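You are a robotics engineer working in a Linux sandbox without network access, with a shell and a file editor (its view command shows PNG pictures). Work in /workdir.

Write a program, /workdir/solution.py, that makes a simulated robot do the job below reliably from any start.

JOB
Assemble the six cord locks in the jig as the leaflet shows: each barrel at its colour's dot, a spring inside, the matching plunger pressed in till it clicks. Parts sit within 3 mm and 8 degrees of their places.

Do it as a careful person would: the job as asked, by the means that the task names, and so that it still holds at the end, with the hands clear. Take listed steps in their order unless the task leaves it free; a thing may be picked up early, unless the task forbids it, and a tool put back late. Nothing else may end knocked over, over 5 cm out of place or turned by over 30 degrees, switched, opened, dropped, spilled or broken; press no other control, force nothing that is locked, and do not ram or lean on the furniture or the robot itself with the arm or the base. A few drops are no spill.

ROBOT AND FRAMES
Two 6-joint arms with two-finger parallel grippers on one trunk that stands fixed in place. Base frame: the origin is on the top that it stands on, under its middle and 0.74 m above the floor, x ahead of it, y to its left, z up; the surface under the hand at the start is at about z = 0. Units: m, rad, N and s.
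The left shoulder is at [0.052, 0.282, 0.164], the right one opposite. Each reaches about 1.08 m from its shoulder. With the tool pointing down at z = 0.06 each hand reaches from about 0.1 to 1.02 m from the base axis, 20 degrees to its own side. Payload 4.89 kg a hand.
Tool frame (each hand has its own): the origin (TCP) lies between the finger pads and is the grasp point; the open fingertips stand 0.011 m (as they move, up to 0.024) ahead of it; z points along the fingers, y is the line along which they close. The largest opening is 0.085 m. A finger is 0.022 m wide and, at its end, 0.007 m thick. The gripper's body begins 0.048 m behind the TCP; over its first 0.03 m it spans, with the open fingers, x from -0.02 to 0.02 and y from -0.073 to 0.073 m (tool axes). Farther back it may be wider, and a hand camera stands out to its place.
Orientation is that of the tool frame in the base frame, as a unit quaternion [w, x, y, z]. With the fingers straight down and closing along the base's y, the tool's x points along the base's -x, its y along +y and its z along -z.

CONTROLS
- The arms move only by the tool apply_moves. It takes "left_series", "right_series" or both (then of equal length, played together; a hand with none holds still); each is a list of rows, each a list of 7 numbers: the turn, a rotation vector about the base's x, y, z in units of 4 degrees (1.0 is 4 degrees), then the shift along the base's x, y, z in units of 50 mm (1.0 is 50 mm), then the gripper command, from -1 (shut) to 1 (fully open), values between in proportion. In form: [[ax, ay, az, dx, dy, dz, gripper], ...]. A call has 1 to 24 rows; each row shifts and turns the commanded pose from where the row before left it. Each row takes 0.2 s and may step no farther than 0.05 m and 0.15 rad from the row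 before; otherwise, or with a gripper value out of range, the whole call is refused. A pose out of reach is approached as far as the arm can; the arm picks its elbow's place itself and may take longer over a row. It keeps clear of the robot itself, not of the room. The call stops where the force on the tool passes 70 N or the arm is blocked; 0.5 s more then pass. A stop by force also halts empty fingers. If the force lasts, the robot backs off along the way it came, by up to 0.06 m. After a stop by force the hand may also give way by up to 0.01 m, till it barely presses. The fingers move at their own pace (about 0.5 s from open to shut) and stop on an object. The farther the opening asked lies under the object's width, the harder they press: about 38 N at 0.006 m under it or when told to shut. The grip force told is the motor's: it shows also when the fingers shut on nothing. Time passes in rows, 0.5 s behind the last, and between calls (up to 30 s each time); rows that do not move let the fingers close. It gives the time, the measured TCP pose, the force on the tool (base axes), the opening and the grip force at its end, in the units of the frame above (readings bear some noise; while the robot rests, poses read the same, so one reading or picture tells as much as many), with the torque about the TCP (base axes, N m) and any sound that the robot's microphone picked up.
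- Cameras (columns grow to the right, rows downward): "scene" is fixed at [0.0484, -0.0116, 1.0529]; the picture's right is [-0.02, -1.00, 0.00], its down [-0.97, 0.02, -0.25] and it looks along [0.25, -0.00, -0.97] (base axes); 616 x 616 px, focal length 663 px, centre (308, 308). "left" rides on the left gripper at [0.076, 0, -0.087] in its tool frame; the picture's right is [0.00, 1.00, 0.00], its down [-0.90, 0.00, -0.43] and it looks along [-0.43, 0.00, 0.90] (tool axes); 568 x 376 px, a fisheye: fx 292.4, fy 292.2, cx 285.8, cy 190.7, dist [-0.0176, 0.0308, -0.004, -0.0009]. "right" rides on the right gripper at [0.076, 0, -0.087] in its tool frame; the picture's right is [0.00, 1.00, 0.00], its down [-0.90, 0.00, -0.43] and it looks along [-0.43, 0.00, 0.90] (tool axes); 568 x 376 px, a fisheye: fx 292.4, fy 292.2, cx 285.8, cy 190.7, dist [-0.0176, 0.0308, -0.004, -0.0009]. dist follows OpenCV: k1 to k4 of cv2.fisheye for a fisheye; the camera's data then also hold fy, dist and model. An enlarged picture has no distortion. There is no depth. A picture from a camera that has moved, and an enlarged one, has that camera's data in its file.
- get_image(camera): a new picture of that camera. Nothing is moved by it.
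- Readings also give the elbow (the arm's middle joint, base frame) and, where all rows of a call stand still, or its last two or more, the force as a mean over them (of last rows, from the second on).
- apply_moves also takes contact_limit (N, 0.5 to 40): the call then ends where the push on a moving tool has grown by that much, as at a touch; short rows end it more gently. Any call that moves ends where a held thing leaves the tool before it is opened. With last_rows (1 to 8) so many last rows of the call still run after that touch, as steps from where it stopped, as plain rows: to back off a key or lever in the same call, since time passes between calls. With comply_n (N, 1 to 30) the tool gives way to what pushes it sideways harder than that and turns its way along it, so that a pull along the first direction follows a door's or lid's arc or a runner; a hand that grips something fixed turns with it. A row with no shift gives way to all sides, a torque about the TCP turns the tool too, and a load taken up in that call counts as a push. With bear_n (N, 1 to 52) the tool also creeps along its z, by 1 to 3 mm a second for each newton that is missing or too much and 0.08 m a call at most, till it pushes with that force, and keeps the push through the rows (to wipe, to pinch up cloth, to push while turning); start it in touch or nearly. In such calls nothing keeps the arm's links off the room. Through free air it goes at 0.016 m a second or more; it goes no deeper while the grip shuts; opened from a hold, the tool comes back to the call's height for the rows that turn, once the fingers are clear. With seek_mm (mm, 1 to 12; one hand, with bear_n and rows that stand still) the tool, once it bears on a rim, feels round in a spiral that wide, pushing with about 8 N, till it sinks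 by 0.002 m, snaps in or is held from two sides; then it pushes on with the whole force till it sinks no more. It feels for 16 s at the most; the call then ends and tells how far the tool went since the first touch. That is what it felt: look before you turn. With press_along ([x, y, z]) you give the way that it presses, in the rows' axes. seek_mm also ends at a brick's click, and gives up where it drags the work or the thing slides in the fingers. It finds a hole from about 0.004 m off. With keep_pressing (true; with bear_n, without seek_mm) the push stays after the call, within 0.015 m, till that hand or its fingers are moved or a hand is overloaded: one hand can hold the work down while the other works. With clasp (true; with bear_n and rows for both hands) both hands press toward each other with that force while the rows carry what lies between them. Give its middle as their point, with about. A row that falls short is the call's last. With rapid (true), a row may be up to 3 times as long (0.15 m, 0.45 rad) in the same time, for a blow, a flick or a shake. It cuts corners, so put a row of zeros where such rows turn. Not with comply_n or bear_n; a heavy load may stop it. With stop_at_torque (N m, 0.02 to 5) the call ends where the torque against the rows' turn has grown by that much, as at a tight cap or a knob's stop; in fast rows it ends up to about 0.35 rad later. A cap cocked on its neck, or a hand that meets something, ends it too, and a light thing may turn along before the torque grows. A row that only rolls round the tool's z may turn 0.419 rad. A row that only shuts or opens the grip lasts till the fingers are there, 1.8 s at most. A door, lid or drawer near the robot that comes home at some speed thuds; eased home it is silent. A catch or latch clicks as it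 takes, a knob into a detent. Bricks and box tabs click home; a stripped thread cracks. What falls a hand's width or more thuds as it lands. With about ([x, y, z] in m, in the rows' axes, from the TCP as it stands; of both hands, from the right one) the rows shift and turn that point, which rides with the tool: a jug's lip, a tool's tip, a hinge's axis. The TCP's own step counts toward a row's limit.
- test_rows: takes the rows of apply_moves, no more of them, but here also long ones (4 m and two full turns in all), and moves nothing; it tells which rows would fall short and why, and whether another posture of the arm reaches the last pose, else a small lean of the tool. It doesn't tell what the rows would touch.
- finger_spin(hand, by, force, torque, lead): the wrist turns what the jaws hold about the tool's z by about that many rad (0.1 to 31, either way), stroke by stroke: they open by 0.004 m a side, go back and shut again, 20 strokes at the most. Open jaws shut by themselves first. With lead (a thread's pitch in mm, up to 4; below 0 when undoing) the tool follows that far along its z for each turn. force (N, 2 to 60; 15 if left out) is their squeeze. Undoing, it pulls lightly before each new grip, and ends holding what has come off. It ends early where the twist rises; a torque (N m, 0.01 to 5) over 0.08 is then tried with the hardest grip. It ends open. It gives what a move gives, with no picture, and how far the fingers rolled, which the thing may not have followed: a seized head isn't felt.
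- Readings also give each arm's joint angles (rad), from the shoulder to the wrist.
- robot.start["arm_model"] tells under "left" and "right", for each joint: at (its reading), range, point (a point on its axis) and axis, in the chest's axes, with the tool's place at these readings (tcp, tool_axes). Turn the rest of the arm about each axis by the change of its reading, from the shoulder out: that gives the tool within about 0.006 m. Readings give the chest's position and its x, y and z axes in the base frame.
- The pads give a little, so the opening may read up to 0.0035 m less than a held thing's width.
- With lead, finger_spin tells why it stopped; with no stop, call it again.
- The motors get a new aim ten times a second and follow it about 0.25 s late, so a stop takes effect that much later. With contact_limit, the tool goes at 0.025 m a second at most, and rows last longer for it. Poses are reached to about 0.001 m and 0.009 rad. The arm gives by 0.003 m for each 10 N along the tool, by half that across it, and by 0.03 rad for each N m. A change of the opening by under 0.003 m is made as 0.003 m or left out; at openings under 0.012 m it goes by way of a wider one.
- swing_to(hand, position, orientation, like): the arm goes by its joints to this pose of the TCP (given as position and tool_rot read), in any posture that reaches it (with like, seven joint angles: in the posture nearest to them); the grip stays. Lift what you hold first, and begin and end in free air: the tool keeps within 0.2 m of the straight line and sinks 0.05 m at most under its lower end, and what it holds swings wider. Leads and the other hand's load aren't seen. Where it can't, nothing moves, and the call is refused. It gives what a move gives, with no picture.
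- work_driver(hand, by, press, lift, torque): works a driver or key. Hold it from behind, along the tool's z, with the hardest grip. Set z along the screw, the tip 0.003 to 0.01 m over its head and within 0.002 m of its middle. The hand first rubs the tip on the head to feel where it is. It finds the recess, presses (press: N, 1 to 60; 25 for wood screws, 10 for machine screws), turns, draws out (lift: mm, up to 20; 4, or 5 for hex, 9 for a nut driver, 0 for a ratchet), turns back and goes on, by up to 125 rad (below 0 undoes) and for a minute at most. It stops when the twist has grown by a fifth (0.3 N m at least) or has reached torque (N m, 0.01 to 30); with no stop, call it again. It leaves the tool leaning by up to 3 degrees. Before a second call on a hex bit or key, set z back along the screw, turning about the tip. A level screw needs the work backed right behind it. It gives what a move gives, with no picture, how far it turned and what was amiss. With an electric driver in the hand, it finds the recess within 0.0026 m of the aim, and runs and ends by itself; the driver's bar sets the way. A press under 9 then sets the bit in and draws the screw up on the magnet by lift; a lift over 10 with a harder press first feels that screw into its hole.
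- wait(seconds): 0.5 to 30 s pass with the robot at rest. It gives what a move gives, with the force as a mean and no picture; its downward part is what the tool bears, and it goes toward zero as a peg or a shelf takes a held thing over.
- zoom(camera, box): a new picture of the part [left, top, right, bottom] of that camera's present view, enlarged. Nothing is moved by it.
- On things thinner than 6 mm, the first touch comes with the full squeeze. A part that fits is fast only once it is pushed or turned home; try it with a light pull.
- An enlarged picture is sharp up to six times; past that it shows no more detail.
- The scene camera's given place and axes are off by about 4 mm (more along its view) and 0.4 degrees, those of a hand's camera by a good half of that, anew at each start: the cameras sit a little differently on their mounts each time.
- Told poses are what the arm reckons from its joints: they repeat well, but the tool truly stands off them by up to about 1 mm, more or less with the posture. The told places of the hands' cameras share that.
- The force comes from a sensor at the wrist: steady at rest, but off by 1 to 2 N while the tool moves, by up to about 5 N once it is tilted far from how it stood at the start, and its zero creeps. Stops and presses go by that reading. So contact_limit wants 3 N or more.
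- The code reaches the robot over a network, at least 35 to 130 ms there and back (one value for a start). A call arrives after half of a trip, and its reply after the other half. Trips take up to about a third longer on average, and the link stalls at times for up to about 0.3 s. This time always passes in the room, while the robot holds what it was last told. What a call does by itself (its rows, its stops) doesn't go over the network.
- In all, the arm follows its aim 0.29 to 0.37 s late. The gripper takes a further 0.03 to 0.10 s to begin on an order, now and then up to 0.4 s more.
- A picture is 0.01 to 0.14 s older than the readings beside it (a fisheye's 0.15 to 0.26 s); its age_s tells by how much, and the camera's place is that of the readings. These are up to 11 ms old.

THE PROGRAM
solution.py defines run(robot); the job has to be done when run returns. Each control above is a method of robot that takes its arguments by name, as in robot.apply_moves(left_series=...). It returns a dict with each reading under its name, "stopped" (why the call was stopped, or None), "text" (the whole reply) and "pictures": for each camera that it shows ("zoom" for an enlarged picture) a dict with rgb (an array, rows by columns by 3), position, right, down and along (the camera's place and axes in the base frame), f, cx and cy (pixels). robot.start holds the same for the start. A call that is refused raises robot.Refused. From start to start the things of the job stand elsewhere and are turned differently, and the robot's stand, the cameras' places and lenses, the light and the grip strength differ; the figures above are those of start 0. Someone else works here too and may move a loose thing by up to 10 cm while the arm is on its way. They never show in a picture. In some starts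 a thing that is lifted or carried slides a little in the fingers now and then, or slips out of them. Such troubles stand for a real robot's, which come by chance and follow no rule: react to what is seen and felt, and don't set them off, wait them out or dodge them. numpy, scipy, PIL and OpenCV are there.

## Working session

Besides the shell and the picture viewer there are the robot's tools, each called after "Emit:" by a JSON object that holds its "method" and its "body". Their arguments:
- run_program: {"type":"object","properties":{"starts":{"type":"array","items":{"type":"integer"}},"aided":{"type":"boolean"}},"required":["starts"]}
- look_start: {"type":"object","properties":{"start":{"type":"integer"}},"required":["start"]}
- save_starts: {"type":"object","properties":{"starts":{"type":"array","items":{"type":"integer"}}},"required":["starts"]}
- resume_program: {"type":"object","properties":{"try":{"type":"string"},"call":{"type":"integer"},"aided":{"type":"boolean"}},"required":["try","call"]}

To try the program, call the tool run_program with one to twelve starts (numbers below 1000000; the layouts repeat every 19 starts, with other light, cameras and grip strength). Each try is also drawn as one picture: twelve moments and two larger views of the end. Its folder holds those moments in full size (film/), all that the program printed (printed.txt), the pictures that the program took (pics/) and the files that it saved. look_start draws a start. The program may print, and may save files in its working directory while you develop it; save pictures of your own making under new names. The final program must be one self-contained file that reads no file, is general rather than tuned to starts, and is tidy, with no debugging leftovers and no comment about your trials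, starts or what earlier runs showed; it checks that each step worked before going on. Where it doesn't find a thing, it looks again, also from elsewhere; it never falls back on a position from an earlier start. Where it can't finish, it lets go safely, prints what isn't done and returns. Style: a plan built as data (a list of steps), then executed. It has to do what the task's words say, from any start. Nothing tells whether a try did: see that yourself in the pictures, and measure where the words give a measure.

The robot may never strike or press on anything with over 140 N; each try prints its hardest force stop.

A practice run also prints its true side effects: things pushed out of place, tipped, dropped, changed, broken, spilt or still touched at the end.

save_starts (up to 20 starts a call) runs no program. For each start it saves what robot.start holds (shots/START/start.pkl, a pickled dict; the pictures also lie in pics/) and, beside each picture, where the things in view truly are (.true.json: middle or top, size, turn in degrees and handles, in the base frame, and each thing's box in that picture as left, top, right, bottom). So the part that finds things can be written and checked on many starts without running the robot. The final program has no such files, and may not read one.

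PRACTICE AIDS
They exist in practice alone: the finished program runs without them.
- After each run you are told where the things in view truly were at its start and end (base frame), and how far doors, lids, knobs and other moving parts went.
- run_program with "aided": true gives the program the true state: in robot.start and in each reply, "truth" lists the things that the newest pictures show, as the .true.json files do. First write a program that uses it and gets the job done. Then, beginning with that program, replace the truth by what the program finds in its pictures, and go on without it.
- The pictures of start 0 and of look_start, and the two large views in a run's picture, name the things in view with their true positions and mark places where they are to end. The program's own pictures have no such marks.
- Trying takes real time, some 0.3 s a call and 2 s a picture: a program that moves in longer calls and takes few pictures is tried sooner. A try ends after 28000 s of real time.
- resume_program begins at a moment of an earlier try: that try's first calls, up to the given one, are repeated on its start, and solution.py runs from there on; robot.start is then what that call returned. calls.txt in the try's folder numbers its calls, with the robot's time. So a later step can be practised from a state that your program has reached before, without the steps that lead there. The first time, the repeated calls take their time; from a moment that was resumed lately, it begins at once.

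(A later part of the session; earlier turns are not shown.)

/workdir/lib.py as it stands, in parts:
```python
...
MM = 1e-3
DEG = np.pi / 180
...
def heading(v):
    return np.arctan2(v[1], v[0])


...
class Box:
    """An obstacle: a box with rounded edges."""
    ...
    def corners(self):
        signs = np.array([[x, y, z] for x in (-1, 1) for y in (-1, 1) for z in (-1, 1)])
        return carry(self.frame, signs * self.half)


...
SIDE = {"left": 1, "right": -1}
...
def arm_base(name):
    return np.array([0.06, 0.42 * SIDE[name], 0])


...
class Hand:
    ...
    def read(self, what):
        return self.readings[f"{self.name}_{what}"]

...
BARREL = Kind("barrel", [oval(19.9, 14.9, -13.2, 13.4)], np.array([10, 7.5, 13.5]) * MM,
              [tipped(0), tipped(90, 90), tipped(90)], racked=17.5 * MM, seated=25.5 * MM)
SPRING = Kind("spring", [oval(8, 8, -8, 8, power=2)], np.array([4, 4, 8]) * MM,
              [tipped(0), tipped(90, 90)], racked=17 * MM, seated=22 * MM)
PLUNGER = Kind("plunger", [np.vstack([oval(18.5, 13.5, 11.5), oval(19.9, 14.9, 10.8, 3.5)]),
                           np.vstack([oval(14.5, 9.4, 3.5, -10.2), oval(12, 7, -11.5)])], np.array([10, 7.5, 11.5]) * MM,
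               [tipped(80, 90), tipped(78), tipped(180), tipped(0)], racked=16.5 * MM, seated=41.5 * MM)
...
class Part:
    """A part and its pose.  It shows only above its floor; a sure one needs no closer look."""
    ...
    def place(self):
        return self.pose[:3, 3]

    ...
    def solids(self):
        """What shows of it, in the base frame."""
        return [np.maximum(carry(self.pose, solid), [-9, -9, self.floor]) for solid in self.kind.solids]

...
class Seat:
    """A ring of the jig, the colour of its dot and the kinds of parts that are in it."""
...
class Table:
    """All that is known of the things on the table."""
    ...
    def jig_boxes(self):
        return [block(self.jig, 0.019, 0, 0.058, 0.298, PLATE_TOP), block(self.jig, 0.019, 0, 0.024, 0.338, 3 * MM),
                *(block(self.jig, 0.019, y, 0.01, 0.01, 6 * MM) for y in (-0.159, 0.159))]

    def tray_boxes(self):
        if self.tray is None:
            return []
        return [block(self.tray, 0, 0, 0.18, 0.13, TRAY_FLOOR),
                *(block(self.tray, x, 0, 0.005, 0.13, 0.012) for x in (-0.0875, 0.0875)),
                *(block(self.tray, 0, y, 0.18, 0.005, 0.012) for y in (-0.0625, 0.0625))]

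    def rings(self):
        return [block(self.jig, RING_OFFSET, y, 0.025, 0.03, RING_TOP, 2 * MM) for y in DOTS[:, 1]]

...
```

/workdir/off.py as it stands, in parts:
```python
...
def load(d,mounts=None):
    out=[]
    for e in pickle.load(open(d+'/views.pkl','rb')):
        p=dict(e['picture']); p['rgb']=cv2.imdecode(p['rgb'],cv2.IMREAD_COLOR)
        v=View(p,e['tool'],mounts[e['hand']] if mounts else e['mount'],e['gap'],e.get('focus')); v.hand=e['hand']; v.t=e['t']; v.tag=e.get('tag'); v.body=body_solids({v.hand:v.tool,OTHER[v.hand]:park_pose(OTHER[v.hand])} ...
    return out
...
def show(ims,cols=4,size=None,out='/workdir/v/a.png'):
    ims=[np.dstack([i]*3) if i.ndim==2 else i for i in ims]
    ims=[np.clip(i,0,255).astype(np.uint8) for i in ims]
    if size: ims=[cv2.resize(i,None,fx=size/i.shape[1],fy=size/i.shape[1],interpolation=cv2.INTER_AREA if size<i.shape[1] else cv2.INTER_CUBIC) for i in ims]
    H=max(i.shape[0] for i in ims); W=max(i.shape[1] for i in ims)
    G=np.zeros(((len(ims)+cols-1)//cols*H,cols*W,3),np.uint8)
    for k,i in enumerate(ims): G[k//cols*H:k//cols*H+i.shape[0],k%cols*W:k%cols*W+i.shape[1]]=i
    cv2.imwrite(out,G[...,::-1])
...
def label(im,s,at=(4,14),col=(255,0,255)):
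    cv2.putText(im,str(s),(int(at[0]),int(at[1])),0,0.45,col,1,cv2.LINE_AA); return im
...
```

```bash
cd /workdir && cat off.py t_survey.py dev_log.py ed.py
```

```text
import os; os.environ['OMP_NUM_THREADS']='1'; os.environ['OPENBLAS_NUM_THREADS']='1'
import glob,pickle,json,time,sys
exec(compile(''.join(open(f).read() for f in sorted(glob.glob('/workdir/src/[a-z]_*.py'))),'lib.py','exec'))
open('/workdir/lib.py','w').write(''.join(open(f).read() for f in sorted(glob.glob('/workdir/src/[a-z]_*.py'))))
np.set_printoptions(precision=3,suppress=True,linewidth=160)
SURVEYS={int(d.split('start')[1])%19:d for d in sorted(glob.glob('/workdir/runs/008_*')+glob.glob('/workdir/runs/009_*')+glob.glob('/workdir/runs/010_*'))}
def load(d,mounts=None):
    out=[]
    for e in pickle.load(open(d+'/views.pkl','rb')):
        p=dict(e['picture']); p['rgb']=cv2.imdecode(p['rgb'],cv2.IMREAD_COLOR)
        v=View(p,e['tool'],mounts[e['hand']] if mounts else e['mount'],e['gap'],e.get('focus')); v.hand=e['hand']; v.t=e['t']; v.tag=e.get('tag'); v.body=body_solids({v.hand:v.tool,OTHER[v.hand]:park_pose(OTHER[v.hand])}); out.append(v)
    return out
def remount(v,mount):
    w=View(v.picture,v.tool,mount,v.gap,v.focus); w.hand=v.hand; w.t=v.t; w.tag=v.tag; w.body=v.body; return w
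def truth(i):
    seen={}
    for c in ['scene','left','right']:
        for t in json.load(open(f'/workdir/shots/{i}/pics/000_{c}.true.json'))['things']:
            seen[(t['name'],tuple(t['centre']))]=t
    return list(seen.values())
def show(ims,cols=4,size=None,out='/workdir/v/a.png'):
    ims=[np.dstack([i]*3) if i.ndim==2 else i for i in ims]
    ims=[np.clip(i,0,255).astype(np.uint8) for i in ims]
    if size: ims=[cv2.resize(i,None,fx=size/i.shape[1],fy=size/i.shape[1],interpolation=cv2.INTER_AREA if size<i.shape[1] else cv2.INTER_CUBIC) for i in ims]
    H=max(i.shape[0] for i in ims); W=max(i.shape[1] for i in ims)
    G=np.zeros(((len(ims)+cols-1)//cols*H,cols*W,3),np.uint8)
    for k,i in enumerate(ims): G[k//cols*H:k//cols*H+i.shape[0],k%cols*W:k%cols*W+i.shape[1]]=i
    cv2.imwrite(out,G[...,::-1])
def drawn(v,solids,im=None,col=(0,255,0)):
    im=v.rgb.copy() if im is None else im
    for s in solids:
        h=cv2.convexHull(np.clip(v.project(s),-2e4,2e4).astype(np.float32)); cv2.polylines(im,[np.round(h*8).astype(np.int32)],True,col,1,cv2.LINE_AA,3)
    return im
def label(im,s,at=(4,14),col=(255,0,255)):
    cv2.putText(im,str(s),(int(at[0]),int(at[1])),0,0.45,col,1,cv2.LINE_AA); return im
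def load_cal(d):
    V=load(d); M={}
    for v in V:
        if v.warp is None and v.picture['f']<520 and v.gap>0.08: M[v.hand]=measure_mount(v)[0]
    return [remount(v,M[v.hand]) for v in V]
def old_views(tag,run='runs/006_start15'):
    out=[]
    for e in pickle.load(open(run+'/log.pkl','rb')):
        if e['tag']==tag:
            p=e['pic']; h=e['cam']
            told=Rotation.from_matrix(np.c_[p["right"],p["down"],p["along"]]).as_matrix()
            off={'right':(-4.2,-2.0,4.4),'left':(0.8,1.8,1.3)}[h]; rot={'right':(0.0045,-0.001,0.0017),'left':(0,0,0)}[h]
            m=pose(CAMERA_MOUNT[:3,3]+np.array(off)*MM,CAMERA_MOUNT[:3,:3]@turn(rot))
            out.append(View(p,pose(e['read'][h+'_position'],told@CAMERA_MOUNT[:3,:3].T),m,e['read'][h+'_finger_gap']))
    return out
def ortho(v,T,z,ext,res=0.25*MM):
    xs=np.arange(ext[0],ext[1],res); ys=np.arange(ext[2],ext[3],res)
    P=carry(T,np.stack([*np.meshgrid(xs,ys,indexing='ij'),np.full((len(xs),len(ys)),z)],-1))
    return v.sample(v.rgb,v.project(P))
def surveyed(i):
    A=load_cal(SURVEYS[i]); V=[v for v in A if v.warp is None and v.picture['f']>700]
    tb=Table(); tb.find_leaflet([v for v in A if v.warp is not None]); tb.find_jig(V); tb.find_racks(V); tb.find_tray(V)
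    for v in V: tb.notice(v)
    return tb,A,V
def merged_truth(i):
    out=[]
    for t in truth(i):
        if not any(np.linalg.norm(np.subtract(t['centre'],o['centre']))<0.003 for o in out): out.append(t)
    return out
exec(open('off.py').read())
TB={}; ims=[]
for i in sorted(SURVEYS):
    tb,A,V=surveyed(i); TB[i]=tb
    msg=[]; used=set(); errs=[]
    for q in merged_truth(i):
        if not q['name'].endswith(('barrel','spring','plunger')): continue
        c=[p for p in tb.parts if apart(p.place,q['centre'])<0.008]
        if not c: msg.append(f"MISS {q['name']} {q['centre']}"); continue
        p=c[0]; used.add(p); errs.append(apart(p.place,q['centre'])*1000)
        if p.kind.name not in q['name'] or abs(p.place[2]-q['centre'][2])>0.0025: msg.append(f"WRONG {q['name']} {q['centre']} {p} z{p.place[2]:.3f} q{p.quality:.2f}")
    n=[sum(p.kind is k for p in tb.parts) for k in(BARREL,SPRING,PLUNGER)]
    S=sorted([p for p in tb.parts if p.kind is SPRING],key=lambda p:-p.quality)
    print(i,n,f'maxerr {max(errs):.1f}',' '.join(f"{p.quality:.2f}{'' if p.sure else '?'}" for p in S),*msg)
    for p in S:
        if not p.sure or p.quality<0.5 or (len(S)>6 and p not in used):
            v=min(V,key=lambda v:np.abs(v.project(p.place)-284).max()); c=np.clip(v.project(p.place).astype(int),40,528); im=drawn(v,p.solids())
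            ims.append(label(cv2.resize(im[c[1]-40:c[1]+40,c[0]-40:c[0]+40],None,fx=2,fy=2),f'{i} {p.quality:.2f}'))
show(ims,10)
pickle.dump({i:{k:(v if k not in('racks','parts','seats') else None) for k,v in vars(tb).items()}|dict(racks={k.name:(b.frame,b.half) for k,b in tb.racks.items()},leaflet=(tb.leaflet.frame,tb.leaflet.half),parts=[(p.kind.name,p.colour,p.pose,p.floor,p.sure,p.quality) for p in tb.parts]) for i,tb in TB.items()},open('tables.pkl','wb'))


import pickle,sys
VIEWS=[]
_look=Hand.look
def _logged(self,points=None):
    v=_look(self,points); VIEWS.append(dict(hand=self.name,picture=v.picture,tool=v.tool,mount=v.mount,gap=v.gap,focus=v.focus,tag=sys._getframe(1).f_code.co_name,t=self.readings['t'])); return v
Hand.look=_logged
def dump():
    pickle.dump([{**v,'picture':{k:(x if k!='rgb' else cv2.imencode('.png',x)[1]) for k,x in v['picture'].items()}} for v in VIEWS],open('views.pkl','wb'))
_send=Hand.send
def _told(self,rows,**o):
    r=_send(self,rows,**o)
    extra=[l for l in r['text'].split('\n') if not l.startswith(('t:','left','right','chest','stopped'))]
    if extra or (r['stopped'] and 'as much as was asked' not in r['stopped']): print('   >>',r['t'],self.name,r['stopped'],extra,{k:v for k,v in r.items() if not k.startswith(('t','left','right','chest','stopped','pictures'))})
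    return r
Hand.send=_told
import re
def sub(f,a,b,n=1):
    s=open('/workdir/src/'+f).read(); assert s.count(a)>=1,(f,a); assert n!=1 or s.count(a)==1,('many',f,a); open('/workdir/src/'+f,'w').write(s.replace(a,b))
def put(f,name,new):
    """replace def name (function or method) by new text"""
    s=open('/workdir/src/'+f).read()
    m=re.search(r'^( *)def '+name+r'\(.*?(?=\n+(?:\1(?:def |@|class |[A-Z#])| {0,0}[^\s])|\n*\Z)',s,re.S|re.M); assert m,name
    open('/workdir/src/'+f,'w').write(s[:m.start()]+new.strip('\n')+s[m.end():])
```

```bash
cd /workdir && cat exp_base.py exp1.py exp2.py exp3.py survey_prog.py; ls runs; nproc
```

```text
def oval(a,b,z,n=2.5,k=32):
    t=np.linspace(0,2*np.pi,k,endpoint=False); c,s=np.cos(t),np.sin(t)
    return np.c_[a*np.sign(c)*abs(c)**(2/n),b*np.sign(s)*abs(s)**(2/n),np.full(k,z)]*MM
BAR=[np.vstack([oval(10,7.5,13.4),oval(10,7.5,-13.2)])]
PLU=[np.vstack([oval(9.3,6.8,11.5),oval(10,7.5,10.8),oval(10,7.5,3.5)]),np.vstack([oval(7.25,4.7,3.5),oval(7.25,4.7,-10.2),oval(6,3.5,-11.5)])]
np.set_printoptions(precision=2,suppress=True,linewidth=160)
def cube(p,h): return np.array(p)+h*np.array([[x,y,z] for x in(-1,1) for y in(-1,1) for z in(-1,1)])
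def setup(robot):
    rd=dict(robot.start); H={n:Hand(robot,n,rd) for n in SIDE}
    for h in H.values():
        h.mount,sh=measure_mount(h.look(carry(h.pose,[[0,0.06,0.012],[0,-0.06,0.012]]))); print('mount',(h.mount-CAMERA_MOUNT)[:3,3]*1000,sh)
    for h in H.values(): h.move(shifted(h.pose,[0,0,0.1]))
    for n in ('left','right'): H[n].move(park_pose(n))
    return H
def at(p,yaw,gap,lean=0):
    A=tool_axes(yaw,lean); return pose(np.array(p)-A[:,2]*tip(gap),A)
def st(h,tag,r=None):
    h.rest()
    print(tag,'t',round(h.readings['t'],1),'pos',h.pose[:3,3]*1000,'F',np.array(h.read('force')),'T',np.array(h.read('torque')),'gap',h.gap,h.read('finger_force'),'STOP' if (r or {}).get('stopped') else '')
DOTS=['yellow','yellow','blue','blue','red','red']
def jigfit(v,J):
    S=[Sight(v,[oval(6,6,12,2)+[0,(k-2.5)*0.045,0]],stuff(v,c),behind_fingers(v)) for k,c in enumerate(DOTS)]
    T,sh=fit(J,S,[5*MM,5*MM,0,0,0,0.01]); print('jig',T[:3,3]*1000,heading(T[:3,0])/DEG,sh); return T
def seat(J,k): return carry(J,[0.023,(k-2.5)*0.045,0.012])
def wire(view,point):
    mm=MM*view.scale(point)
    g=np.log(view.rgb.astype(np.float32).sum(-1)+60)
    fine=smooth(g,max(0.7,0.12*mm)); e=abs(fine-smooth(g,max(1.4,0.3*mm)))
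    e=smooth(e,max(0.7,0.12*mm))
    s=np.clip((e-2*np.median(e)-0.01)/0.02,0,1)
    return cv2.morphologyEx(s,cv2.MORPH_CLOSE,disc(1.5*mm))
SP=[np.vstack([oval(4,4,8,2),oval(4,4,-8,2)])]
def resume(robot,mounts):
    rd=dict(robot.start); robot.start.setdefault('pictures',{})
    for n in SIDE: robot.start['pictures'][n]=robot.get_image(camera=n)['pictures'][n]
    H={n:Hand(robot,n,rd) for n in SIDE}
    for n,m in mounts.items(): H[n].mount=shifted(CAMERA_MOUNT,np.array(m)*MM)
    return H
def run(robot):
    H=setup(robot); h=H['left']
    J=pose((0.322,0.070,0),turn(Z*-0.3*DEG))
    T=[t for t in robot.start['truth'] if 'barrel' in t['name']] if isinstance(robot.start['truth'],list) else robot.start['truth']
    print(T)
    used=set()
    for k,colour in enumerate(DOTS):
        i=[i for i,t in enumerate(T) if colour in t['name'] and i not in used][0]; used.add(i); t=T[i]
        P=pose(t['centre'],turn(Z*t['yaw']*DEG)); flat=k%2==0
        y0=t['yaw']*DEG+(0 if flat else np.pi/2)
        yaw=min((wrap(y0),wrap(y0+np.pi)),key=lambda a:abs(wrap(a+0.3)))
        w=0.015 if flat else 0.02
        h.grip(w+0.012); h.move(at(P[:3,3]+Z*0.09,yaw,w)); h.move(at(P[:3,3]+Z*0.04,yaw,w))
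        v=h.look(cube(P[:3,3],0.02)); P2,sh=fit(P,[Sight(v,BAR,stuff(v,colour),behind_fingers(v))],[4*MM,4*MM,0,0,0,0.2])
        print(k,colour,'fit',(P2-P)[:3,3]*1000,rotvec(P2[:3,:3]@P[:3,:3].T)/DEG,sh)
        yaw+=rotvec(P2[:3,:3]@P[:3,:3].T)[2]
        G=at(P2[:3,3]+Z*0.0025,yaw,w); h.move(shifted(G,Z*0.015)); r=h.move(G,contact_limit=8); st(h,'down',r)
        h.grip(w-0.004); st(h,'grip'); held=inverse(h.pose)@P2
        h.move(shifted(G,Z*0.06)); v=h.look(cube(carry(h.pose,held[:3,3]),0.02))
        Q,sh=fit(h.pose@held,[Sight(v,BAR,stuff(v,colour))],[3*MM,1*MM,3*MM,0.02,0.1,0.1],h.pose[:3,:3]); D=inverse(v.tool)@Q
        print('held',(D-held)[:3,3]*1000,rotvec(D[:3,:3]@held[:3,:3].T)/DEG,sh)
        yaw2=-np.pi/2 if flat else 0
        s=seat(J,k); h.move(at(s+Z*0.08,yaw2,w)); G=at(s+Z*0.016,yaw2,w)
        h.move(shifted(G,Z*0.035)); v=h.look(cube(s,0.05)); J=jigfit(v,J); s=seat(J,k); G=at(s+Z*0.016,yaw2,w)
        for off in ([(0,0)],[(0,0)],[(1.5,0),(0,0)],[(0,1.5),(0,0)],[(3,0),(2.2,0),(0,0)],[(0,3),(0,2.2),(0,0)])[k]:
            o=np.r_[off,0]*MM
            h.move(shifted(G,Z*0.014+o)); st(h,'above'); r=h.move(shifted(G,o-Z*0.003),contact_limit=8); st(h,f'in {off} goal {G[:3,3]*1000}',r)
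            if k==0: print(r['text'])
            if off!=(0,0): h.move(shifted(h.pose,Z*0.015))
        h.grip(w+0.008); st(h,'open'); h.move(shifted(h.aim,Z*0.04)); h.look(cube(s+Z*0.01,0.03)); h.move(shifted(h.aim,Z*0.04))
    h.move(park_pose('left'))
    dump()
def run(robot):
    H=resume(robot,dict(left=(0.62,1.8,1.68),right=(-4.01,-2.26,4.89))); h=H['right']
    J=pose((0.3217,0.070,0),turn(Z*-0.1*DEG))
    S=[(0.18,-0.061),(0.136,0.009),(0.14,0.071),(0.114,0.061),(0.156,0.174),(0.294,0.135)]
    for k,p in enumerate(S):
        P=pose((*p,0.008)); yaw=[np.pi/2,np.pi/2,np.pi/2,np.pi/2+0.4,np.pi/2,0][k]; w=0.008
        h.grip(w+0.012); h.move(at(P[:3,3]+Z*0.11,yaw,w)); h.move(at(P[:3,3]+Z*0.04,yaw,w))
        v=h.look(cube(P[:3,3],0.015)); P2,sh=fit(P,[Sight(v,SP,wire(v,P[:3,3]),behind_fingers(v))],[4*MM,4*MM,0,0,0,0])
        print(k,'fit',(P2-P)[:3,3]*1000,sh)
        G=at(P2[:3,3]+Z*0.003,yaw,w); h.move(shifted(G,Z*0.015)); r=h.move(G,contact_limit=8); st(h,'down',r)
        h.grip(w-0.003); st(h,'grip'); held=inverse(h.pose)@P2
        h.move(shifted(G,Z*0.08)); v=h.look(cube(carry(h.pose,held[:3,3]),0.015))
        yaw2=[0,np.pi/2][k%2]
        s=seat(J,k); h.move(at(s+Z*0.09,yaw2,w)); G=at(s+Z*0.028,yaw2,w)
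        h.move(shifted(G,Z*0.03)); v=h.look(cube(s,0.05)); J=jigfit(v,J); s=seat(J,k); G=at(s+Z*0.028,yaw2,w)
        B=pose(s+Z*0.0135,turn(Z*np.pi/2)); v=h.look(cube(s+Z*0.03,0.025))
        o=np.r_[[(0,0),(0,0),(1,0),(0,1.5),(0,3),(1.5,0)][k],0]*MM
        h.move(shifted(G,Z*0.014+o)); r=h.move(shifted(G,o),contact_limit=5); st(h,f'in {o*1000} goal {G[:3,3]*1000}',r)
        h.grip(w+0.008); st(h,'open'); h.move(shifted(h.aim,Z*0.04))
        h.move(viewpoint(s+Z*0.02,yaw2,0,0.17)); h.look(cube(s+Z*0.02,0.012))
    h.move(shifted(h.aim,Z*0.04))
    dump()
def press(h,s,yaw,mode):
    h.move(shifted(h.aim,Z*0.03)); h.move(at(s+Z*0.08,yaw,0)); h.grip(0.0); h.look(cube(s+Z*0.03,0.025))
    h.move(at(s+Z*0.055,yaw,0))
    r=h.move(at(s+Z*0.033,yaw,0),contact_limit=4); st(h,'touch',r); print(' tip z',(h.pose[2,3]-tip(0))*1000)
    if mode==0:
        for i in range(16):
            r=h.move(shifted(h.aim,-Z*0.001)); h.rest(); print('  step',round(h.aim[2,3]*1000-tip(0)*1000,1),round((h.pose[2,3]-tip(0))*1000,1),h.read('force'))
            if h.read('force')[2]>45: break
    elif mode==1:
        r=h.move(at(s+Z*0.03,yaw,0),contact_limit=40); st(h,'pressed',r); print(' tip z',(h.pose[2,3]-tip(0))*1000)
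    else:
        r=h.send([[0]*6]*10,bear_n=45); h.aim=h.pose; st(h,'bear',r); print(' tip z',(h.pose[2,3]-tip(0))*1000, r['stopped'])
    h.move(shifted(h.pose,Z*0.01)); r=h.move(at(s+Z*0.033,yaw,0),contact_limit=3); st(h,'retouch',r); print(' tip z',(h.pose[2,3]-tip(0))*1000)
    h.move(at(s+Z*0.08,yaw,0)); h.look(cube(s+Z*0.03,0.025))
def run(robot):
    H=resume(robot,dict(left=(0.62,1.8,1.68),right=(-4.01,-2.26,4.89))); h=H['right']
    J=pose((0.3222,0.0702,0),turn(Z*-0.2*DEG))
    for k,colour,p,yw,mode in ((4,'red',(0.259,-0.231,0.0165),-98,0),(0,'yellow',(0.253,-0.275,0.0165),-98,1)):
        P=pose(p,turn(Z*yw*DEG)); flat=k==4; w=0.015 if flat else 0.02
        yaw=wrap(yw*DEG+(np.pi if flat else np.pi/2))
        h.grip(w+0.012); h.move(at(P[:3,3]+Z*0.11,yaw,w)); h.move(at(P[:3,3]+Z*0.04,yaw,w))
        v=h.look(cube(P[:3,3],0.02)); P2,sh=fit(P,[Sight(v,PLU[:1],stuff(v,colour),behind_fingers(v))],[4*MM,4*MM,0,0,0,0.2])
        print(k,colour,'fit',(P2-P)[:3,3]*1000,rotvec(P2[:3,:3]@P[:3,:3].T)/DEG,sh); yaw+=rotvec(P2[:3,:3]@P[:3,:3].T)[2]
        G=at(P2[:3,3]+Z*0.004,yaw,w); h.move(shifted(G,Z*0.015)); r=h.move(G,contact_limit=8); st(h,'down',r)
        h.grip(w-0.007); st(h,'grip'); held=inverse(h.pose)@P2
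        h.move(shifted(G,Z*0.08)); v=h.look(cube(carry(h.pose,held[:3,3]),0.02))
        yaw2=np.pi/2 if flat else 0
        s=seat(J,k); h.move(at(s+Z*0.09,yaw2,w)); G=at(s+Z*(0.027+0.0155),yaw2,w)
        h.move(shifted(G,Z*0.02)); v=h.look(cube(s,0.05)); J=jigfit(v,J); s=seat(J,k); G=at(s+Z*(0.027+0.0155),yaw2,w)
        for off in ([(0,0)] if flat else [(2.5,0),(0,2.5),(1.5,0),(0,0)]):
            o=np.r_[off,0]*MM
            h.move(shifted(G,Z*0.004+o)); r=h.move(shifted(G,o-Z*0.014),contact_limit=4); st(h,f'in {off} goal {G[:3,3]*1000}',r)
            if off!=(0,0): h.move(shifted(h.pose,Z*0.016))
        h.grip(w+0.008); press(h,s,yaw2,mode)
    for k,colour,p,mode in ((1,'yellow',(0.403,-0.047,0.007),2),(3,'blue',(0.454,-0.214,0.007),1)):
        p=np.array(p); h.grip(0.032); h.move(at(h.aim[:3,3]*[1,1,0]+Z*0.12,0,0)); h.move(viewpoint(p,0,-20*DEG,0.2)); v=h.look(cube(p,0.02))
        lying=lambda a:turn(Z*a)@turn(Y*80*DEG)@turn(Z*np.pi/2)
        P,sh=max((fit(pose(p,lying(a)),[Sight(v,PLU,stuff(v,colour),behind_fingers(v))],[4*MM,4*MM,0,0,0,0.5]) for a in np.arange(12)*np.pi/6),key=lambda f:f[1])
        yaw=heading(P[:3,2]); print(k,colour,P[:3,3]*1000,yaw/DEG,sh); w=0.02
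        def grasp(P):
            A=tool_axes(heading(P[:3,2]),40*DEG); return pose(carry(P,[0,0,0.0075])+A@[0.003,0,0.0053-tip(w)],A)
        G=grasp(P); up=pose(G[:3,3]+Z*0.1,G[:3,:3]); h.move(up); h.move(shifted(G,Z*0.02-G[:3,2]*0.015)); v2=h.look(cube(P[:3,3],0.02))
        P2,sh=fit(P,[Sight(u,PLU,stuff(u,colour),behind_fingers(u)) for u in (v,v2)],[4*MM,4*MM,1*MM,0.1,0.1,0.3]); print(' refit',P2[:3,3]*1000,P2[:3,0],P2[:3,2],sh)
        G=grasp(P2); h.move(shifted(G,Z*0.012)); r=h.move(G,contact_limit=5); st(h,'down',r)
        h.grip(w-0.007); st(h,'grip'); held=inverse(h.pose)@P2; h.look(cube(carry(h.pose,held[:3,3]),0.02))
        h.move(shifted(G,Z*0.1)); v=h.look(cube(carry(h.pose,held[:3,3]),0.02))
        Q,sh=fit(h.pose@held,[Sight(v,PLU,stuff(v,colour))],[1*MM,1*MM,1*MM,0.1,0.1,0.1],h.pose[:3,:3]); D=inverse(v.tool)@Q
        print('held',(D-held)[:3,3]*1000,rotvec(D[:3,:3]@held[:3,:3].T)/DEG,sh,held[:3,:3].ravel())
        s=seat(J,k)
        def goal(s):
            return min((pose(s+Z*(0.027+0.0115),turn(Z*a))@inverse(held) for a in (np.pi/2,-np.pi/2)),key=lambda T:T[0,2]*-1)
        G=goal(s); print(G); h.move(shifted(G,Z*0.06)); h.move(shifted(G,Z*0.015)); v=h.look(cube(s+Z*0.02,0.04))
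        r=h.move(shifted(G,-Z*0.007),contact_limit=4); st(h,f'in goal {G[:3,3]*1000}',r); h.look(cube(s+Z*0.03,0.025))
        h.grip(w+0.008); h.look(cube(s+Z*0.03,0.025)); press(h,s,0,mode)
    h.move(shifted(h.aim,Z*0.04))
    dump()
"""Assembles six cord locks in their jig: barrels, then springs, then plungers.

The hand cameras survey the table.  Each part is then looked at closely, gripped
in a way that suits both its place and its seat, measured in the fingers, set in
by feel and checked.  Units are m, rad and N; poses are 4x4 matrices.
"""
from dataclasses import dataclass, field

import cv2
import numpy as np
from scipy.ndimage import map_coordinates
from scipy.spatial.transform import Rotation

MM = 1e-3
DEG = np.pi / 180
X, Y, Z = np.eye(3)


class Trouble(Exception):
    """A step went wrong in a way that a new attempt may mend."""


# ---------------------------------------------------------------- geometry

def turn(vector):
    return Rotation.from_rotvec(vector).as_matrix()


def rotvec(matrix):
    return Rotation.from_matrix(matrix).as_rotvec()


def pose(place=(0, 0, 0), axes=None):
    out = np.eye(4)
    out[:3, 3] = place
    if axes is not None:
        out[:3, :3] = axes
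    return out


def inverse(T):
    return pose(-T[:3, :3].T @ T[:3, 3], T[:3, :3].T)


def carry(T, points):
    return np.asarray(points) @ T[:3, :3].T + T[:3, 3]


def shifted(T, step):
    return pose(T[:3, 3] + step, T[:3, :3])


def unit(v):
    return v / (np.linalg.norm(v, axis=-1, keepdims=True) + 1e-12)


def cross(a, b):
    return np.array([a[1] * b[2] - a[2] * b[1], a[2] * b[0] - a[0] * b[2], a[0] * b[1] - a[1] * b[0]])


def wrap(angle):
    return (angle + np.pi) % (2 * np.pi) - np.pi


def heading(v):
    return np.arctan2(v[1], v[0])


def apart(a, b):
    """Distance of two places as seen from above."""
    return float(np.hypot(a[0] - b[0], a[1] - b[1]))


def tool_axes(yaw, lean=0.0):
    """Fingers down, camera toward -x at yaw 0.  A positive lean raises the camera's side."""
    return turn(Z * yaw) @ turn(Y * lean) @ np.diag([-1.0, 1.0, -1.0])


@dataclass
class Box:
    """An obstacle: a box with rounded edges."""
    frame: np.ndarray
    half: tuple
    radius: float = 0.0

    def distance(self, points):
        q = np.abs((points - self.frame[:3, 3]) @ self.frame[:3, :3]) - self.half + self.radius
        return np.linalg.norm(np.maximum(q, 0), axis=-1) + np.minimum(q.max(-1), 0) - self.radius

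    def corners(self):
        signs = np.array([[x, y, z] for x in (-1, 1) for y in (-1, 1) for z in (-1, 1)])
        return carry(self.frame, signs * self.half)


def capsule(a, b, radius):
    a, b = np.asarray(a, float), np.asarray(b, float)
    z = unit(b - a)
    x = unit(cross(z, X if abs(z[0]) < 0.9 else Y))
    return Box(pose((a + b) / 2, np.c_[x, cross(z, x), z]), (radius, radius, np.linalg.norm(b - a) / 2 + radius), radius)


def clearance(balls, boxes, far=0.05):
    """The least gap between balls (rows of x, y, z, radius) and boxes, capped at far."""
    middle = balls[:, :3].mean(0)
    spread = np.max(np.linalg.norm(balls[:, :3] - middle, axis=1) + balls[:, 3])
    least = far
    for box in boxes:
        if box.distance(middle) - spread < least:
            least = min(least, float(np.min(box.distance(balls[:, :3]) - balls[:, 3])))
    return least


def balls_along(a, b, radius, spacing):
    count = max(2, int(np.ceil(np.linalg.norm(np.subtract(b, a)) / spacing)) + 1)
    return np.c_[np.linspace(a, b, count), np.full(count, radius)]


def carry_balls(T, balls):
    return np.c_[carry(T, balls[:, :3]), balls[:, 3]]


# ---------------------------------------------------------------- the robot's shape

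SIDE = {"left": 1, "right": -1}
OTHER = {"left": "right", "right": "left"}
FULL_GAP = 0.085
PAD_HALF, PAD_LENGTH, PAD_THICK, PAD_CORNER = 0.011, 0.03735, 0.0066, 0.0048
UPPER_ARM, FOREARM, ARM_OFFSET, WRIST_LINK, TOOL_LENGTH, SHOULDER_Z = 0.425, 0.392, 0.134, 0.1, 0.242, 0.163
JOINT_RANGE = np.array([[-2.96, 2.96], [-1.65, 1.95], [0.04, 2.86], [-1.15, 4.76], [0.0, 2.96], [-3.05, 3.05]])
MAST = [Box(pose((0, 0, 0.02)), (0.05, 0.05, 0.06), 0.04),
        Box(pose((-0.025, 0, 0.089)), (0.095, 0.026, 0.011)),
        capsule((0, 0, 0.1), (-0.165, 0, 0.85), 0.02),
        Box(pose((-0.12, 0, 0.88)), (0.08, 0.07, 0.07), 0.02)]


def tip(gap):
    """How far the fingertips stand ahead of the TCP at this opening."""
    return np.sqrt(0.0575 ** 2 - (gap / 2 - 0.0057) ** 2) - 0.0331


def pad_outline(gap):
    """The corners of a pad's face as (x, z) in the tool frame."""
    arc = np.linspace(0, np.pi / 2, 6)
    corner = np.c_[PAD_HALF - PAD_CORNER * (1 - np.cos(arc)), tip(gap) - PAD_CORNER * (1 - np.sin(arc))]
    root = tip(gap) - PAD_LENGTH
    return np.vstack([[[PAD_HALF, root]], corner, corner[::-1] * [-1, 1], [[-PAD_HALF, root]]])


def hand_balls(gap):
    """The gripper and its camera as balls in the tool frame."""
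    y, end, outline = gap / 2, tip(gap), pad_outline(gap)
    finger = [balls_along((a[0], face, a[1]), (b[0], face, b[1]), 0, 0.005)
              for a, b in zip(outline, outline[1:]) for face in (y, y + PAD_THICK)]
    for x in (-0.0045, 0.0045):
        finger.append(balls_along((x, y + 0.0095, end - 0.007), (x, y + 0.0095, end - 0.04), 0.0035, 0.005))
    for x in (-0.013, 0, 0.013):
        finger.append(balls_along((x, y + 0.007, end - 0.044), (x, 0.013, -0.064), 0.0075, 0.01))
    for x in (-0.008, 0.008):
        finger.append(balls_along((x, y + 0.025, end - 0.05), (x, 0.056 + 0.09 * gap, -0.076 - 0.2 * gap), 0.008, 0.01))
    finger = np.vstack(finger)
    body = [balls_along((0, -0.022, -0.068), (0, 0.022, -0.068), 0.022, 0.015),
            balls_along((0, 0, -0.11), (0, 0, -0.15), 0.043, 0.02),
            balls_along((0.082, -0.006, -0.099), (0.082, 0.006, -0.099), 0.019, 0.012),
            balls_along((0.04, 0, -0.12), (0.07, 0, -0.105), 0.009, 0.01),
            balls_along((-0.044, 0, -0.092), (-0.044, 0, -0.11), 0.021, 0.01)]
    return np.vstack([finger, finger * [1, -1, 1, 1], *body])


def arm_base(name):
    return np.array([0.06, 0.42 * SIDE[name], 0])


def arm_posture(name, T):
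    """Joint angles and link capsules (from, to, radius) for a tool pose, or None out of reach."""
    side, base = SIDE[name], arm_base(name)
    along = T[:3, 2]
    wrist = T[:3, 3] - TOOL_LENGTH * along
    if apart(wrist, base) < ARM_OFFSET + 0.01:
        return None
    azimuth = heading(wrist - base) + side * np.arcsin(ARM_OFFSET / apart(wrist, base))
    out = np.array([np.cos(azimuth), np.sin(azimuth), 0])
    inward = -side * cross(Z, out)
    link = unit(-side * cross(along, inward))
    hub = base + Z * SHOULDER_Z
    reach = wrist - WRIST_LINK * link - hub
    r, h = reach @ out, reach[2]
    bend = (r * r + h * h - UPPER_ARM ** 2 - FOREARM ** 2) / (2 * UPPER_ARM * FOREARM)
    if abs(bend) > 1:
        return None
    elbow = np.arccos(bend)
    lift = np.arctan2(r, h) - np.arctan2(FOREARM * np.sin(elbow), UPPER_ARM + FOREARM * bend)
    pitch = lift + elbow - np.arctan2(-link[2], link @ out)
    roll = side * np.arctan2(cross(link, T[:3, 0]) @ along, -link @ T[:3, 0])
    joints = np.array([-side * wrap(azimuth), lift, elbow, wrap(pitch - 1.8) + 1.8,
                       np.arccos(np.clip(along @ inward, -1, 1)), roll])
    knee = hub + UPPER_ARM * (np.sin(lift) * out + np.cos(lift) * Z)
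    root = hub + r * out + h * Z
    links = [(base + 0.06 * Z, hub + 0.02 * Z, 0.062),
             (hub + 0.04 * inward, hub + 0.15 * inward, 0.062),
             (hub + 0.138 * inward, knee + 0.138 * inward, 0.052),
             (knee + 0.02 * inward, knee + 0.15 * inward, 0.06),
             (knee + 0.007 * inward, root + 0.007 * inward, 0.042),
             (root - 0.01 * inward, root + 0.12 * inward, 0.042),
             (root + ARM_OFFSET * inward - 0.015 * link, wrist, 0.042),
             (wrist - 0.02 * along, wrist + 0.09 * along, 0.042)]
    return joints, links


def joint_margin(joints):
    return float(min(np.min(joints - JOINT_RANGE[:, 0]), np.min(JOINT_RANGE[:, 1] - joints)))


def link_balls(links):
    return np.vstack([balls_along(a, b, radius, 0.03) for a, b, radius in links])


# ---------------------------------------------------------------- cameras

CAMERA_TILT = np.arctan2(0.4305, 0.9026)
CAMERA_MOUNT = pose((0.076, 0, -0.087), turn(Y * -CAMERA_TILT) @ np.array([Y, -X, Z]).T)


class View:
    """A picture, the place of the camera that took it, and the hand that carried the camera."""

    def __init__(self, picture, tool, mount, gap):
        self.picture, self.tool, self.mount, self.gap = picture, tool, mount, gap
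        self.rgb = picture["rgb"]
        self.size = np.array(self.rgb.shape[1::-1])
        self.focal = np.array([picture["f"], picture.get("fy", picture["f"])])
        self.centre = np.array([picture["cx"], picture["cy"]])
        self.warp = None
        if picture.get("model") == "fisheye":
            angle = np.linspace(0, 1.45, 146)
            self.warp = angle, angle * np.polyval([*picture["dist"][::-1], 1], angle ** 2)
        self.frame = tool @ mount
        self.eye = self.frame[:3, 3]

    def project(self, points):
        p = (np.asarray(points) - self.eye) @ self.frame[:3, :3]
        if self.warp is None:
            return self.centre + self.focal * p[..., :2] / np.maximum(p[..., 2:], 1e-3)
        side = np.linalg.norm(p[..., :2], axis=-1, keepdims=True) + 1e-12
        return self.centre + self.focal * p[..., :2] / side * np.interp(np.arctan2(side, p[..., 2:]), *self.warp)

    def rays(self, pixels):
        p = (np.asarray(pixels, float) - self.centre) / self.focal
        ahead = np.ones_like(p[..., :1])
        if self.warp is not None:
            side = np.linalg.norm(p, axis=-1, keepdims=True) + 1e-12
            angle = np.interp(side, *self.warp[::-1])
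            p, ahead = p / side * np.sin(angle), np.cos(angle)
        return unit(np.concatenate([p, ahead], -1)) @ self.frame[:3, :3].T

    def at_height(self, pixels, z):
        """Where the rays through these pixels come down to the height z."""
        rays = self.rays(pixels)
        return self.eye + rays * (z - self.eye[2]) / np.minimum(rays[..., 2:], -1e-3)

    def scale(self, point):
        """Pixels per metre at this point."""
        across = unit(cross(self.frame[:3, 1], point - self.eye))
        return float(np.linalg.norm(self.project(point + MM * across) - self.project(point))) / MM

    def shows(self, pixels, margin=0):
        return np.all((pixels >= margin) & (pixels <= self.size - 1 - margin), axis=-1)

    def mask(self, solids, grow=0):
        """The pixels that these convex solids (arrays of corners) cover."""
        out = np.zeros(self.rgb.shape[:2], np.uint8)
        for solid in solids:
            ahead = solid[(solid - self.eye) @ self.frame[:3, 2] > 0.01]
            if len(ahead) > 2:
                hull = cv2.convexHull(np.clip(self.project(ahead), -2e4, 2e4).astype(np.float32))
                cv2.fillConvexPoly(out, np.round(hull * 8).astype(np.int32), 1, cv2.LINE_8, 3)
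        if grow:
            out = cv2.dilate(out, cv2.getStructuringElement(cv2.MORPH_ELLIPSE, (2 * grow + 1,) * 2))
        return out > 0

    def sample(self, image, pixels):
        where = [pixels[..., 1], pixels[..., 0]]
        if image.ndim == 2:
            return map_coordinates(image, where, order=1, mode="nearest", output=np.float32)
        return np.stack([self.sample(image[..., k], pixels) for k in range(image.shape[2])], -1)


# ---------------------------------------------------------------- moving the hands

ROW_SHIFT, ROW_TURN, MOST_ROWS = 0.05, 4 * DEG, 24
STRIDE, SWIVEL = 0.04, 0.14


def split_yaw(axes):
    """A tool orientation as a yaw and the tilt (a rotation vector) that is left."""
    yaw = heading(axes[:, 1]) - np.pi / 2
    return yaw, rotvec(turn(Z * -yaw) @ axes @ tool_axes(0).T)


def line(a, b, laps=0, stride=STRIDE):
    """Poses from a (left out) to b, a row apart; the yaw goes so many laps the long way round."""
    (yaw, tilt), (end_yaw, end_tilt) = split_yaw(a[:3, :3]), split_yaw(b[:3, :3])
    spin = wrap(end_yaw - yaw) + 2 * np.pi * laps
    step = b[:3, 3] - a[:3, 3]
    count = int(max(np.linalg.norm(step) / stride, np.hypot(spin, np.linalg.norm(end_tilt - tilt)) / SWIVEL)) + 1
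    return [pose(a[:3, 3] + s * step, turn(Z * (yaw + s * spin)) @ turn(tilt + s * (end_tilt - tilt)) @ tool_axes(0))
            for s in np.arange(1, count + 1) / count]


class Hand:
    """One arm with its gripper and camera."""

    def __init__(self, robot, name, readings):
        self.robot, self.name, self.readings = robot, name, readings
        self.lens = robot.start["pictures"][name]
        self.mount = CAMERA_MOUNT
        self.aim = self.pose
        self.asked = FULL_GAP
        self.rested = True

    def read(self, what):
        return self.readings[f"{self.name}_{what}"]

    @property
    def pose(self):
        w, *xyz = self.read("tool_rot")
        return pose(self.read("position"), Rotation.from_quat([*xyz, w]).as_matrix())

    @property
    def gap(self):
        return self.read("finger_gap")

    def send(self, rows, **options):
        grip = float(np.clip(2 * self.asked / FULL_GAP - 1, -1, 1))
        series = [[*map(float, row), grip] for row in rows]
        reply = self.robot.apply_moves(**{f"{self.name}_series": series}, **options)
        self.readings.update(reply)
        self.rested = False
        return reply

    def follow(self, poses, **options):
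        """Goes through the poses; returns the last reply."""
        for first in range(0, len(poses), MOST_ROWS):
            rows = []
            for T in poses[first:first + MOST_ROWS]:
                rows.append([*rotvec(T[:3, :3] @ self.aim[:3, :3].T) / ROW_TURN, *(T[:3, 3] - self.aim[:3, 3]) / ROW_SHIFT])
                self.aim = T
            reply = self.send(rows, **options)
            if reply["stopped"] or not self.is_at(self.aim):
                self.rest()
                if reply["stopped"] or not self.is_at(self.aim):
                    self.aim = self.pose
                    break
        return reply

    def is_at(self, T, slack=3 * MM):
        error = inverse(T) @ self.pose
        return np.linalg.norm(error[:3, 3]) < slack and np.linalg.norm(rotvec(error[:3, :3])) < 2 * DEG

    def move(self, T, stride=STRIDE, **options):
        return self.follow(line(self.aim, T, stride=stride), **options)

    def grip(self, gap):
        if gap != self.asked:
            self.asked = gap
            self.send([[0] * 6])

    def rest(self):
        if not self.rested:
            self.readings.update(self.robot.wait(seconds=0.5))
            self.rested = True

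    def blind_view(self, tool=None):
        """What the camera would cover from this pose, without a picture taken."""
        return View(self.lens, self.pose if tool is None else tool, self.mount, self.gap)

    def look(self, points=None):
        """A picture: the whole of it, or enlarged to hold these points."""
        self.rest()
        if points is None:
            picture = self.robot.get_image(camera=self.name)["pictures"][self.name]
        else:
            view = self.blind_view()
            pixels = view.project(points)
            half = np.clip(np.ptp(pixels, axis=0).max() / 2, view.size[0] / 12, view.size[1] / 2 - 1)
            middle = np.clip((pixels.min(0) + pixels.max(0)) / 2, half, view.size - half)
            box = [int(v) for v in (*(middle - half), *(middle + half))]
            picture = self.robot.zoom(camera=self.name, box=box)["pictures"]["zoom"]
        told = Rotation.from_matrix(np.c_[picture["right"], picture["down"], picture["along"]]).as_matrix()
        tool = pose(self.read("position"), told @ CAMERA_MOUNT[:3, :3].T)
        return View(picture, tool, self.mount, self.gap)


def viewpoint(point, yaw, slant, distance):
    """The tool pose whose camera sees the point clear of the fingers, this far off the plumb line."""
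    off_axis = 13 * DEG
    axes = tool_axes(yaw, off_axis - slant)
    sight = axes @ [-np.sin(off_axis), 0, np.cos(off_axis)]
    return pose(point - distance * sight - axes @ CAMERA_MOUNT[:3, 3], axes)


def park_pose(name, inward=0.0):
    """High above the table, the shoulder turned inward by this angle."""
    azimuth = -SIDE[name] * inward
    return pose(arm_base(name) + turn(Z * azimuth) @ [0.32, -SIDE[name] * ARM_OFFSET, 0.58], tool_axes(azimuth))


import pickle
VIEWS=[]
_look=Hand.look
def _logged(self,points=None):
    v=_look(self,points); VIEWS.append(dict(hand=self.name,picture=v.picture,tool=v.tool,mount=v.mount,gap=v.gap,t=self.readings['t'])); return v
Hand.look=_logged
def dump():
    pickle.dump([{**v,'picture':{k:(x if k!='rgb' else cv2.imencode('.png',x)[1]) for k,x in v['picture'].items()}} for v in VIEWS],open('views.pkl','wb'))
def square(p,h): return np.array(p)+np.array([[h,h,0],[h,-h,0],[-h,h,0],[-h,-h,0]])
def run(robot):
    rd=dict(robot.start); H={n:Hand(robot,n,rd) for n in SIDE}
    def go(h,T):
        r=h.move(T)
        if not h.is_at(T): print('short',h.name,T[:3,3],r['stopped'])
    for h in H.values():
        go(h,shifted(h.pose,[0,0,0.1]))
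    for n in ('left','right'): go(H[n],park_pose(n))
    for n,ys in (('right',(-0.46,-0.23,0.0)),('left',(0.42,0.21))):
        h=H[n]; h.look(); h.look(carry(h.pose,[[0,0.06,0.012],[0,-0.06,0.012]]))
        for k,y in enumerate(ys):
            for x,sl in ((0.17,-15),(0.44,12))[::1 if k%2 else -1]:
                p=np.array([x,y,0]); go(h,viewpoint(p,0,sl*DEG,0.47)); h.look(square(p,0.14))
                if x<0.3 and k==1: h.look(carry(h.pose,[[0,0.06,0.012],[0,-0.06,0.012]]))
                pass
        go(h,park_pose(n))
    dump()
002_start1
003_start0
004_start14
005_start15
006_start15
007_start0
008_start0
008_start1
008_start2
009_start22
009_start23
009_start24
009_start25
009_start26
009_start27
009_start28
009_start29
010_start30
010_start31
010_start32
010_start33
010_start34
010_start35
010_start36
010_start37
011_start15
012_start15
013_start15
2
```

View /workdir/start0/pics/000_scene.png

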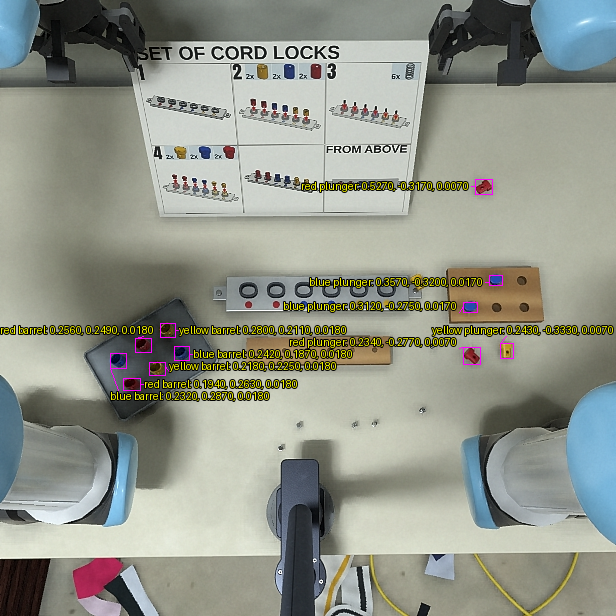

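```bash
cd /workdir && cat >> off.py <<'EOF'
KINDS={k.name:k for k in (BARREL,SPRING,PLUNGER)}
def stored(i):
    d=pickle.load(open('/workdir/tables.pkl','rb'))[i]; tb=Table(); tb.jig=d['jig']; tb.tray=d['tray']
    tb.racks={KINDS[n]:Box(*v) for n,v in d['racks'].items()}; tb.leaflet=Box(*d['leaflet'])
    tb.seats=[Seat(k,c) for k,c in enumerate(['yellow','yellow','blue','blue','red','red'])]
    tb.parts=[Part(KINDS[k],c,T,f,s,q) for k,c,T,f,s,q in d['parts']]
    return tb
def plan_view(tb,res=1.6*MM):
    im=np.full((int(0.75/res),int(1.2/res),3),235,np.uint8)
    px=lambda p:np.round(np.c_[(0.6-p[:,1])/res,(0.68-p[:,0])/res]).astype(np.int32)
    def poly(p,c): cv2.fillConvexPoly(im,cv2.convexHull(px(p)),c)
    for b in [tb.leaflet]: poly(b.corners(),(255,255,255))
    for b in tb.racks.values(): poly(b.corners(),(200,160,110))
    for b in tb.tray_boxes()[:1]+tb.jig_boxes()[:2]: poly(b.corners(),(160,160,170))
    for b in tb.rings(): poly(b.corners(),(60,60,60))
    for n in SIDE: cv2.circle(im,tuple(px(arm_base(n)[None])[0]),int(0.075/res),(120,170,220),-1)
    cv2.circle(im,tuple(px(np.zeros((1,3)))[0]),int(0.05/res),(70,70,70),-1)
    for p in tb.parts:
        for s in p.solids(): poly(s,{'red':(220,0,0),'blue':(0,0,220),'yellow':(220,190,0),'steel':(0,150,0)}[p.colour])
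    return im
EOF
cat > t4.py <<'EOF'
exec(open('off.py').read())
ims=[label(plan_view(stored(i),3*MM),i) for i in range(19)]
show(ims,4)
for i in range(19):
    tb=stored(i); print(i,'jig',tb.jig[:2,3].round(3),round(heading(tb.jig[:3,0])/DEG),'leaf',tb.leaflet.corners()[:,0].min().round(3),'lying plungers',sum(p.kind is PLUNGER and not p.upright for p in tb.parts),'springs lying',sum(p.kind is SPRING and not p.upright for p in tb.parts),'racked',sum(p.kind is SPRING and p.place[2]>0.012 for p in tb.parts),'barrels lying',sum(p.kind is BARREL and not p.upright for p in tb.parts))
EOF
python3 t4.py
```

```text
0 jig [ 0.322 -0.033] 0 leaf 0.465 lying plungers 4 springs lying 0 racked 0 barrels lying 0
1 jig [ 0.272 -0.03 ] 0 leaf 0.411 lying plungers 3 springs lying 0 racked 0 barrels lying 0
2 jig [0.272 0.12 ] -1 leaf 0.39 lying plungers 3 springs lying 0 racked 0 barrels lying 0
3 jig [ 0.323 -0.034] 0 leaf 0.43 lying plungers 4 springs lying 0 racked 1 barrels lying 0
4 jig [0.321 0.07 ] 0 leaf 0.426 lying plungers 4 springs lying 0 racked 0 barrels lying 0
5 jig [0.272 0.019] 0 leaf 0.425 lying plungers 4 springs lying 0 racked 0 barrels lying 0
6 jig [0.271 0.019] 0 leaf 0.369 lying plungers 5 springs lying 0 racked 0 barrels lying 0
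7 jig [0.27  0.021] 0 leaf 0.433 lying plungers 5 springs lying 0 racked 1 barrels lying 0
8 jig [0.323 0.071] 1 leaf 0.442 lying plungers 5 springs lying 0 racked 0 barrels lying 0
9 jig [0.221 0.07 ] 0 leaf 0.353 lying plungers 4 springs lying 0 racked 0 barrels lying 0
10 jig [ 0.273 -0.079] 0 leaf 0.405 lying plungers 2 springs lying 0 racked 0 barrels lying 0
11 jig [ 0.272 -0.031] 0 leaf 0.409 lying plungers 3 springs lying 0 racked 0 barrels lying 0
12 jig [0.223 0.02 ] 0 leaf 0.366 lying plungers 4 springs lying 0 racked 0 barrels lying 0
13 jig [ 0.322 -0.029] 0 leaf 0.445 lying plungers 5 springs lying 0 racked 0 barrels lying 0
14 jig [0.272 0.069] 0 leaf 0.427 lying plungers 5 springs lying 0 racked 1 barrels lying 0
15 jig [0.32 0.07] 0 leaf 0.472 lying plungers 4 springs lying 0 racked 0 barrels lying 0
16 jig [ 0.321 -0.031] 0 leaf 0.485 lying plungers 5 springs lying 0 racked 0 barrels lying 0
17 jig [0.272 0.02 ] 0 leaf 0.365 lying plungers 2 springs lying 0 racked 0 barrels lying 0
18 jig [0.323 0.069] 0 leaf 0.415 lying plungers 5 springs lying 0 racked 1 barrels lying 0
```

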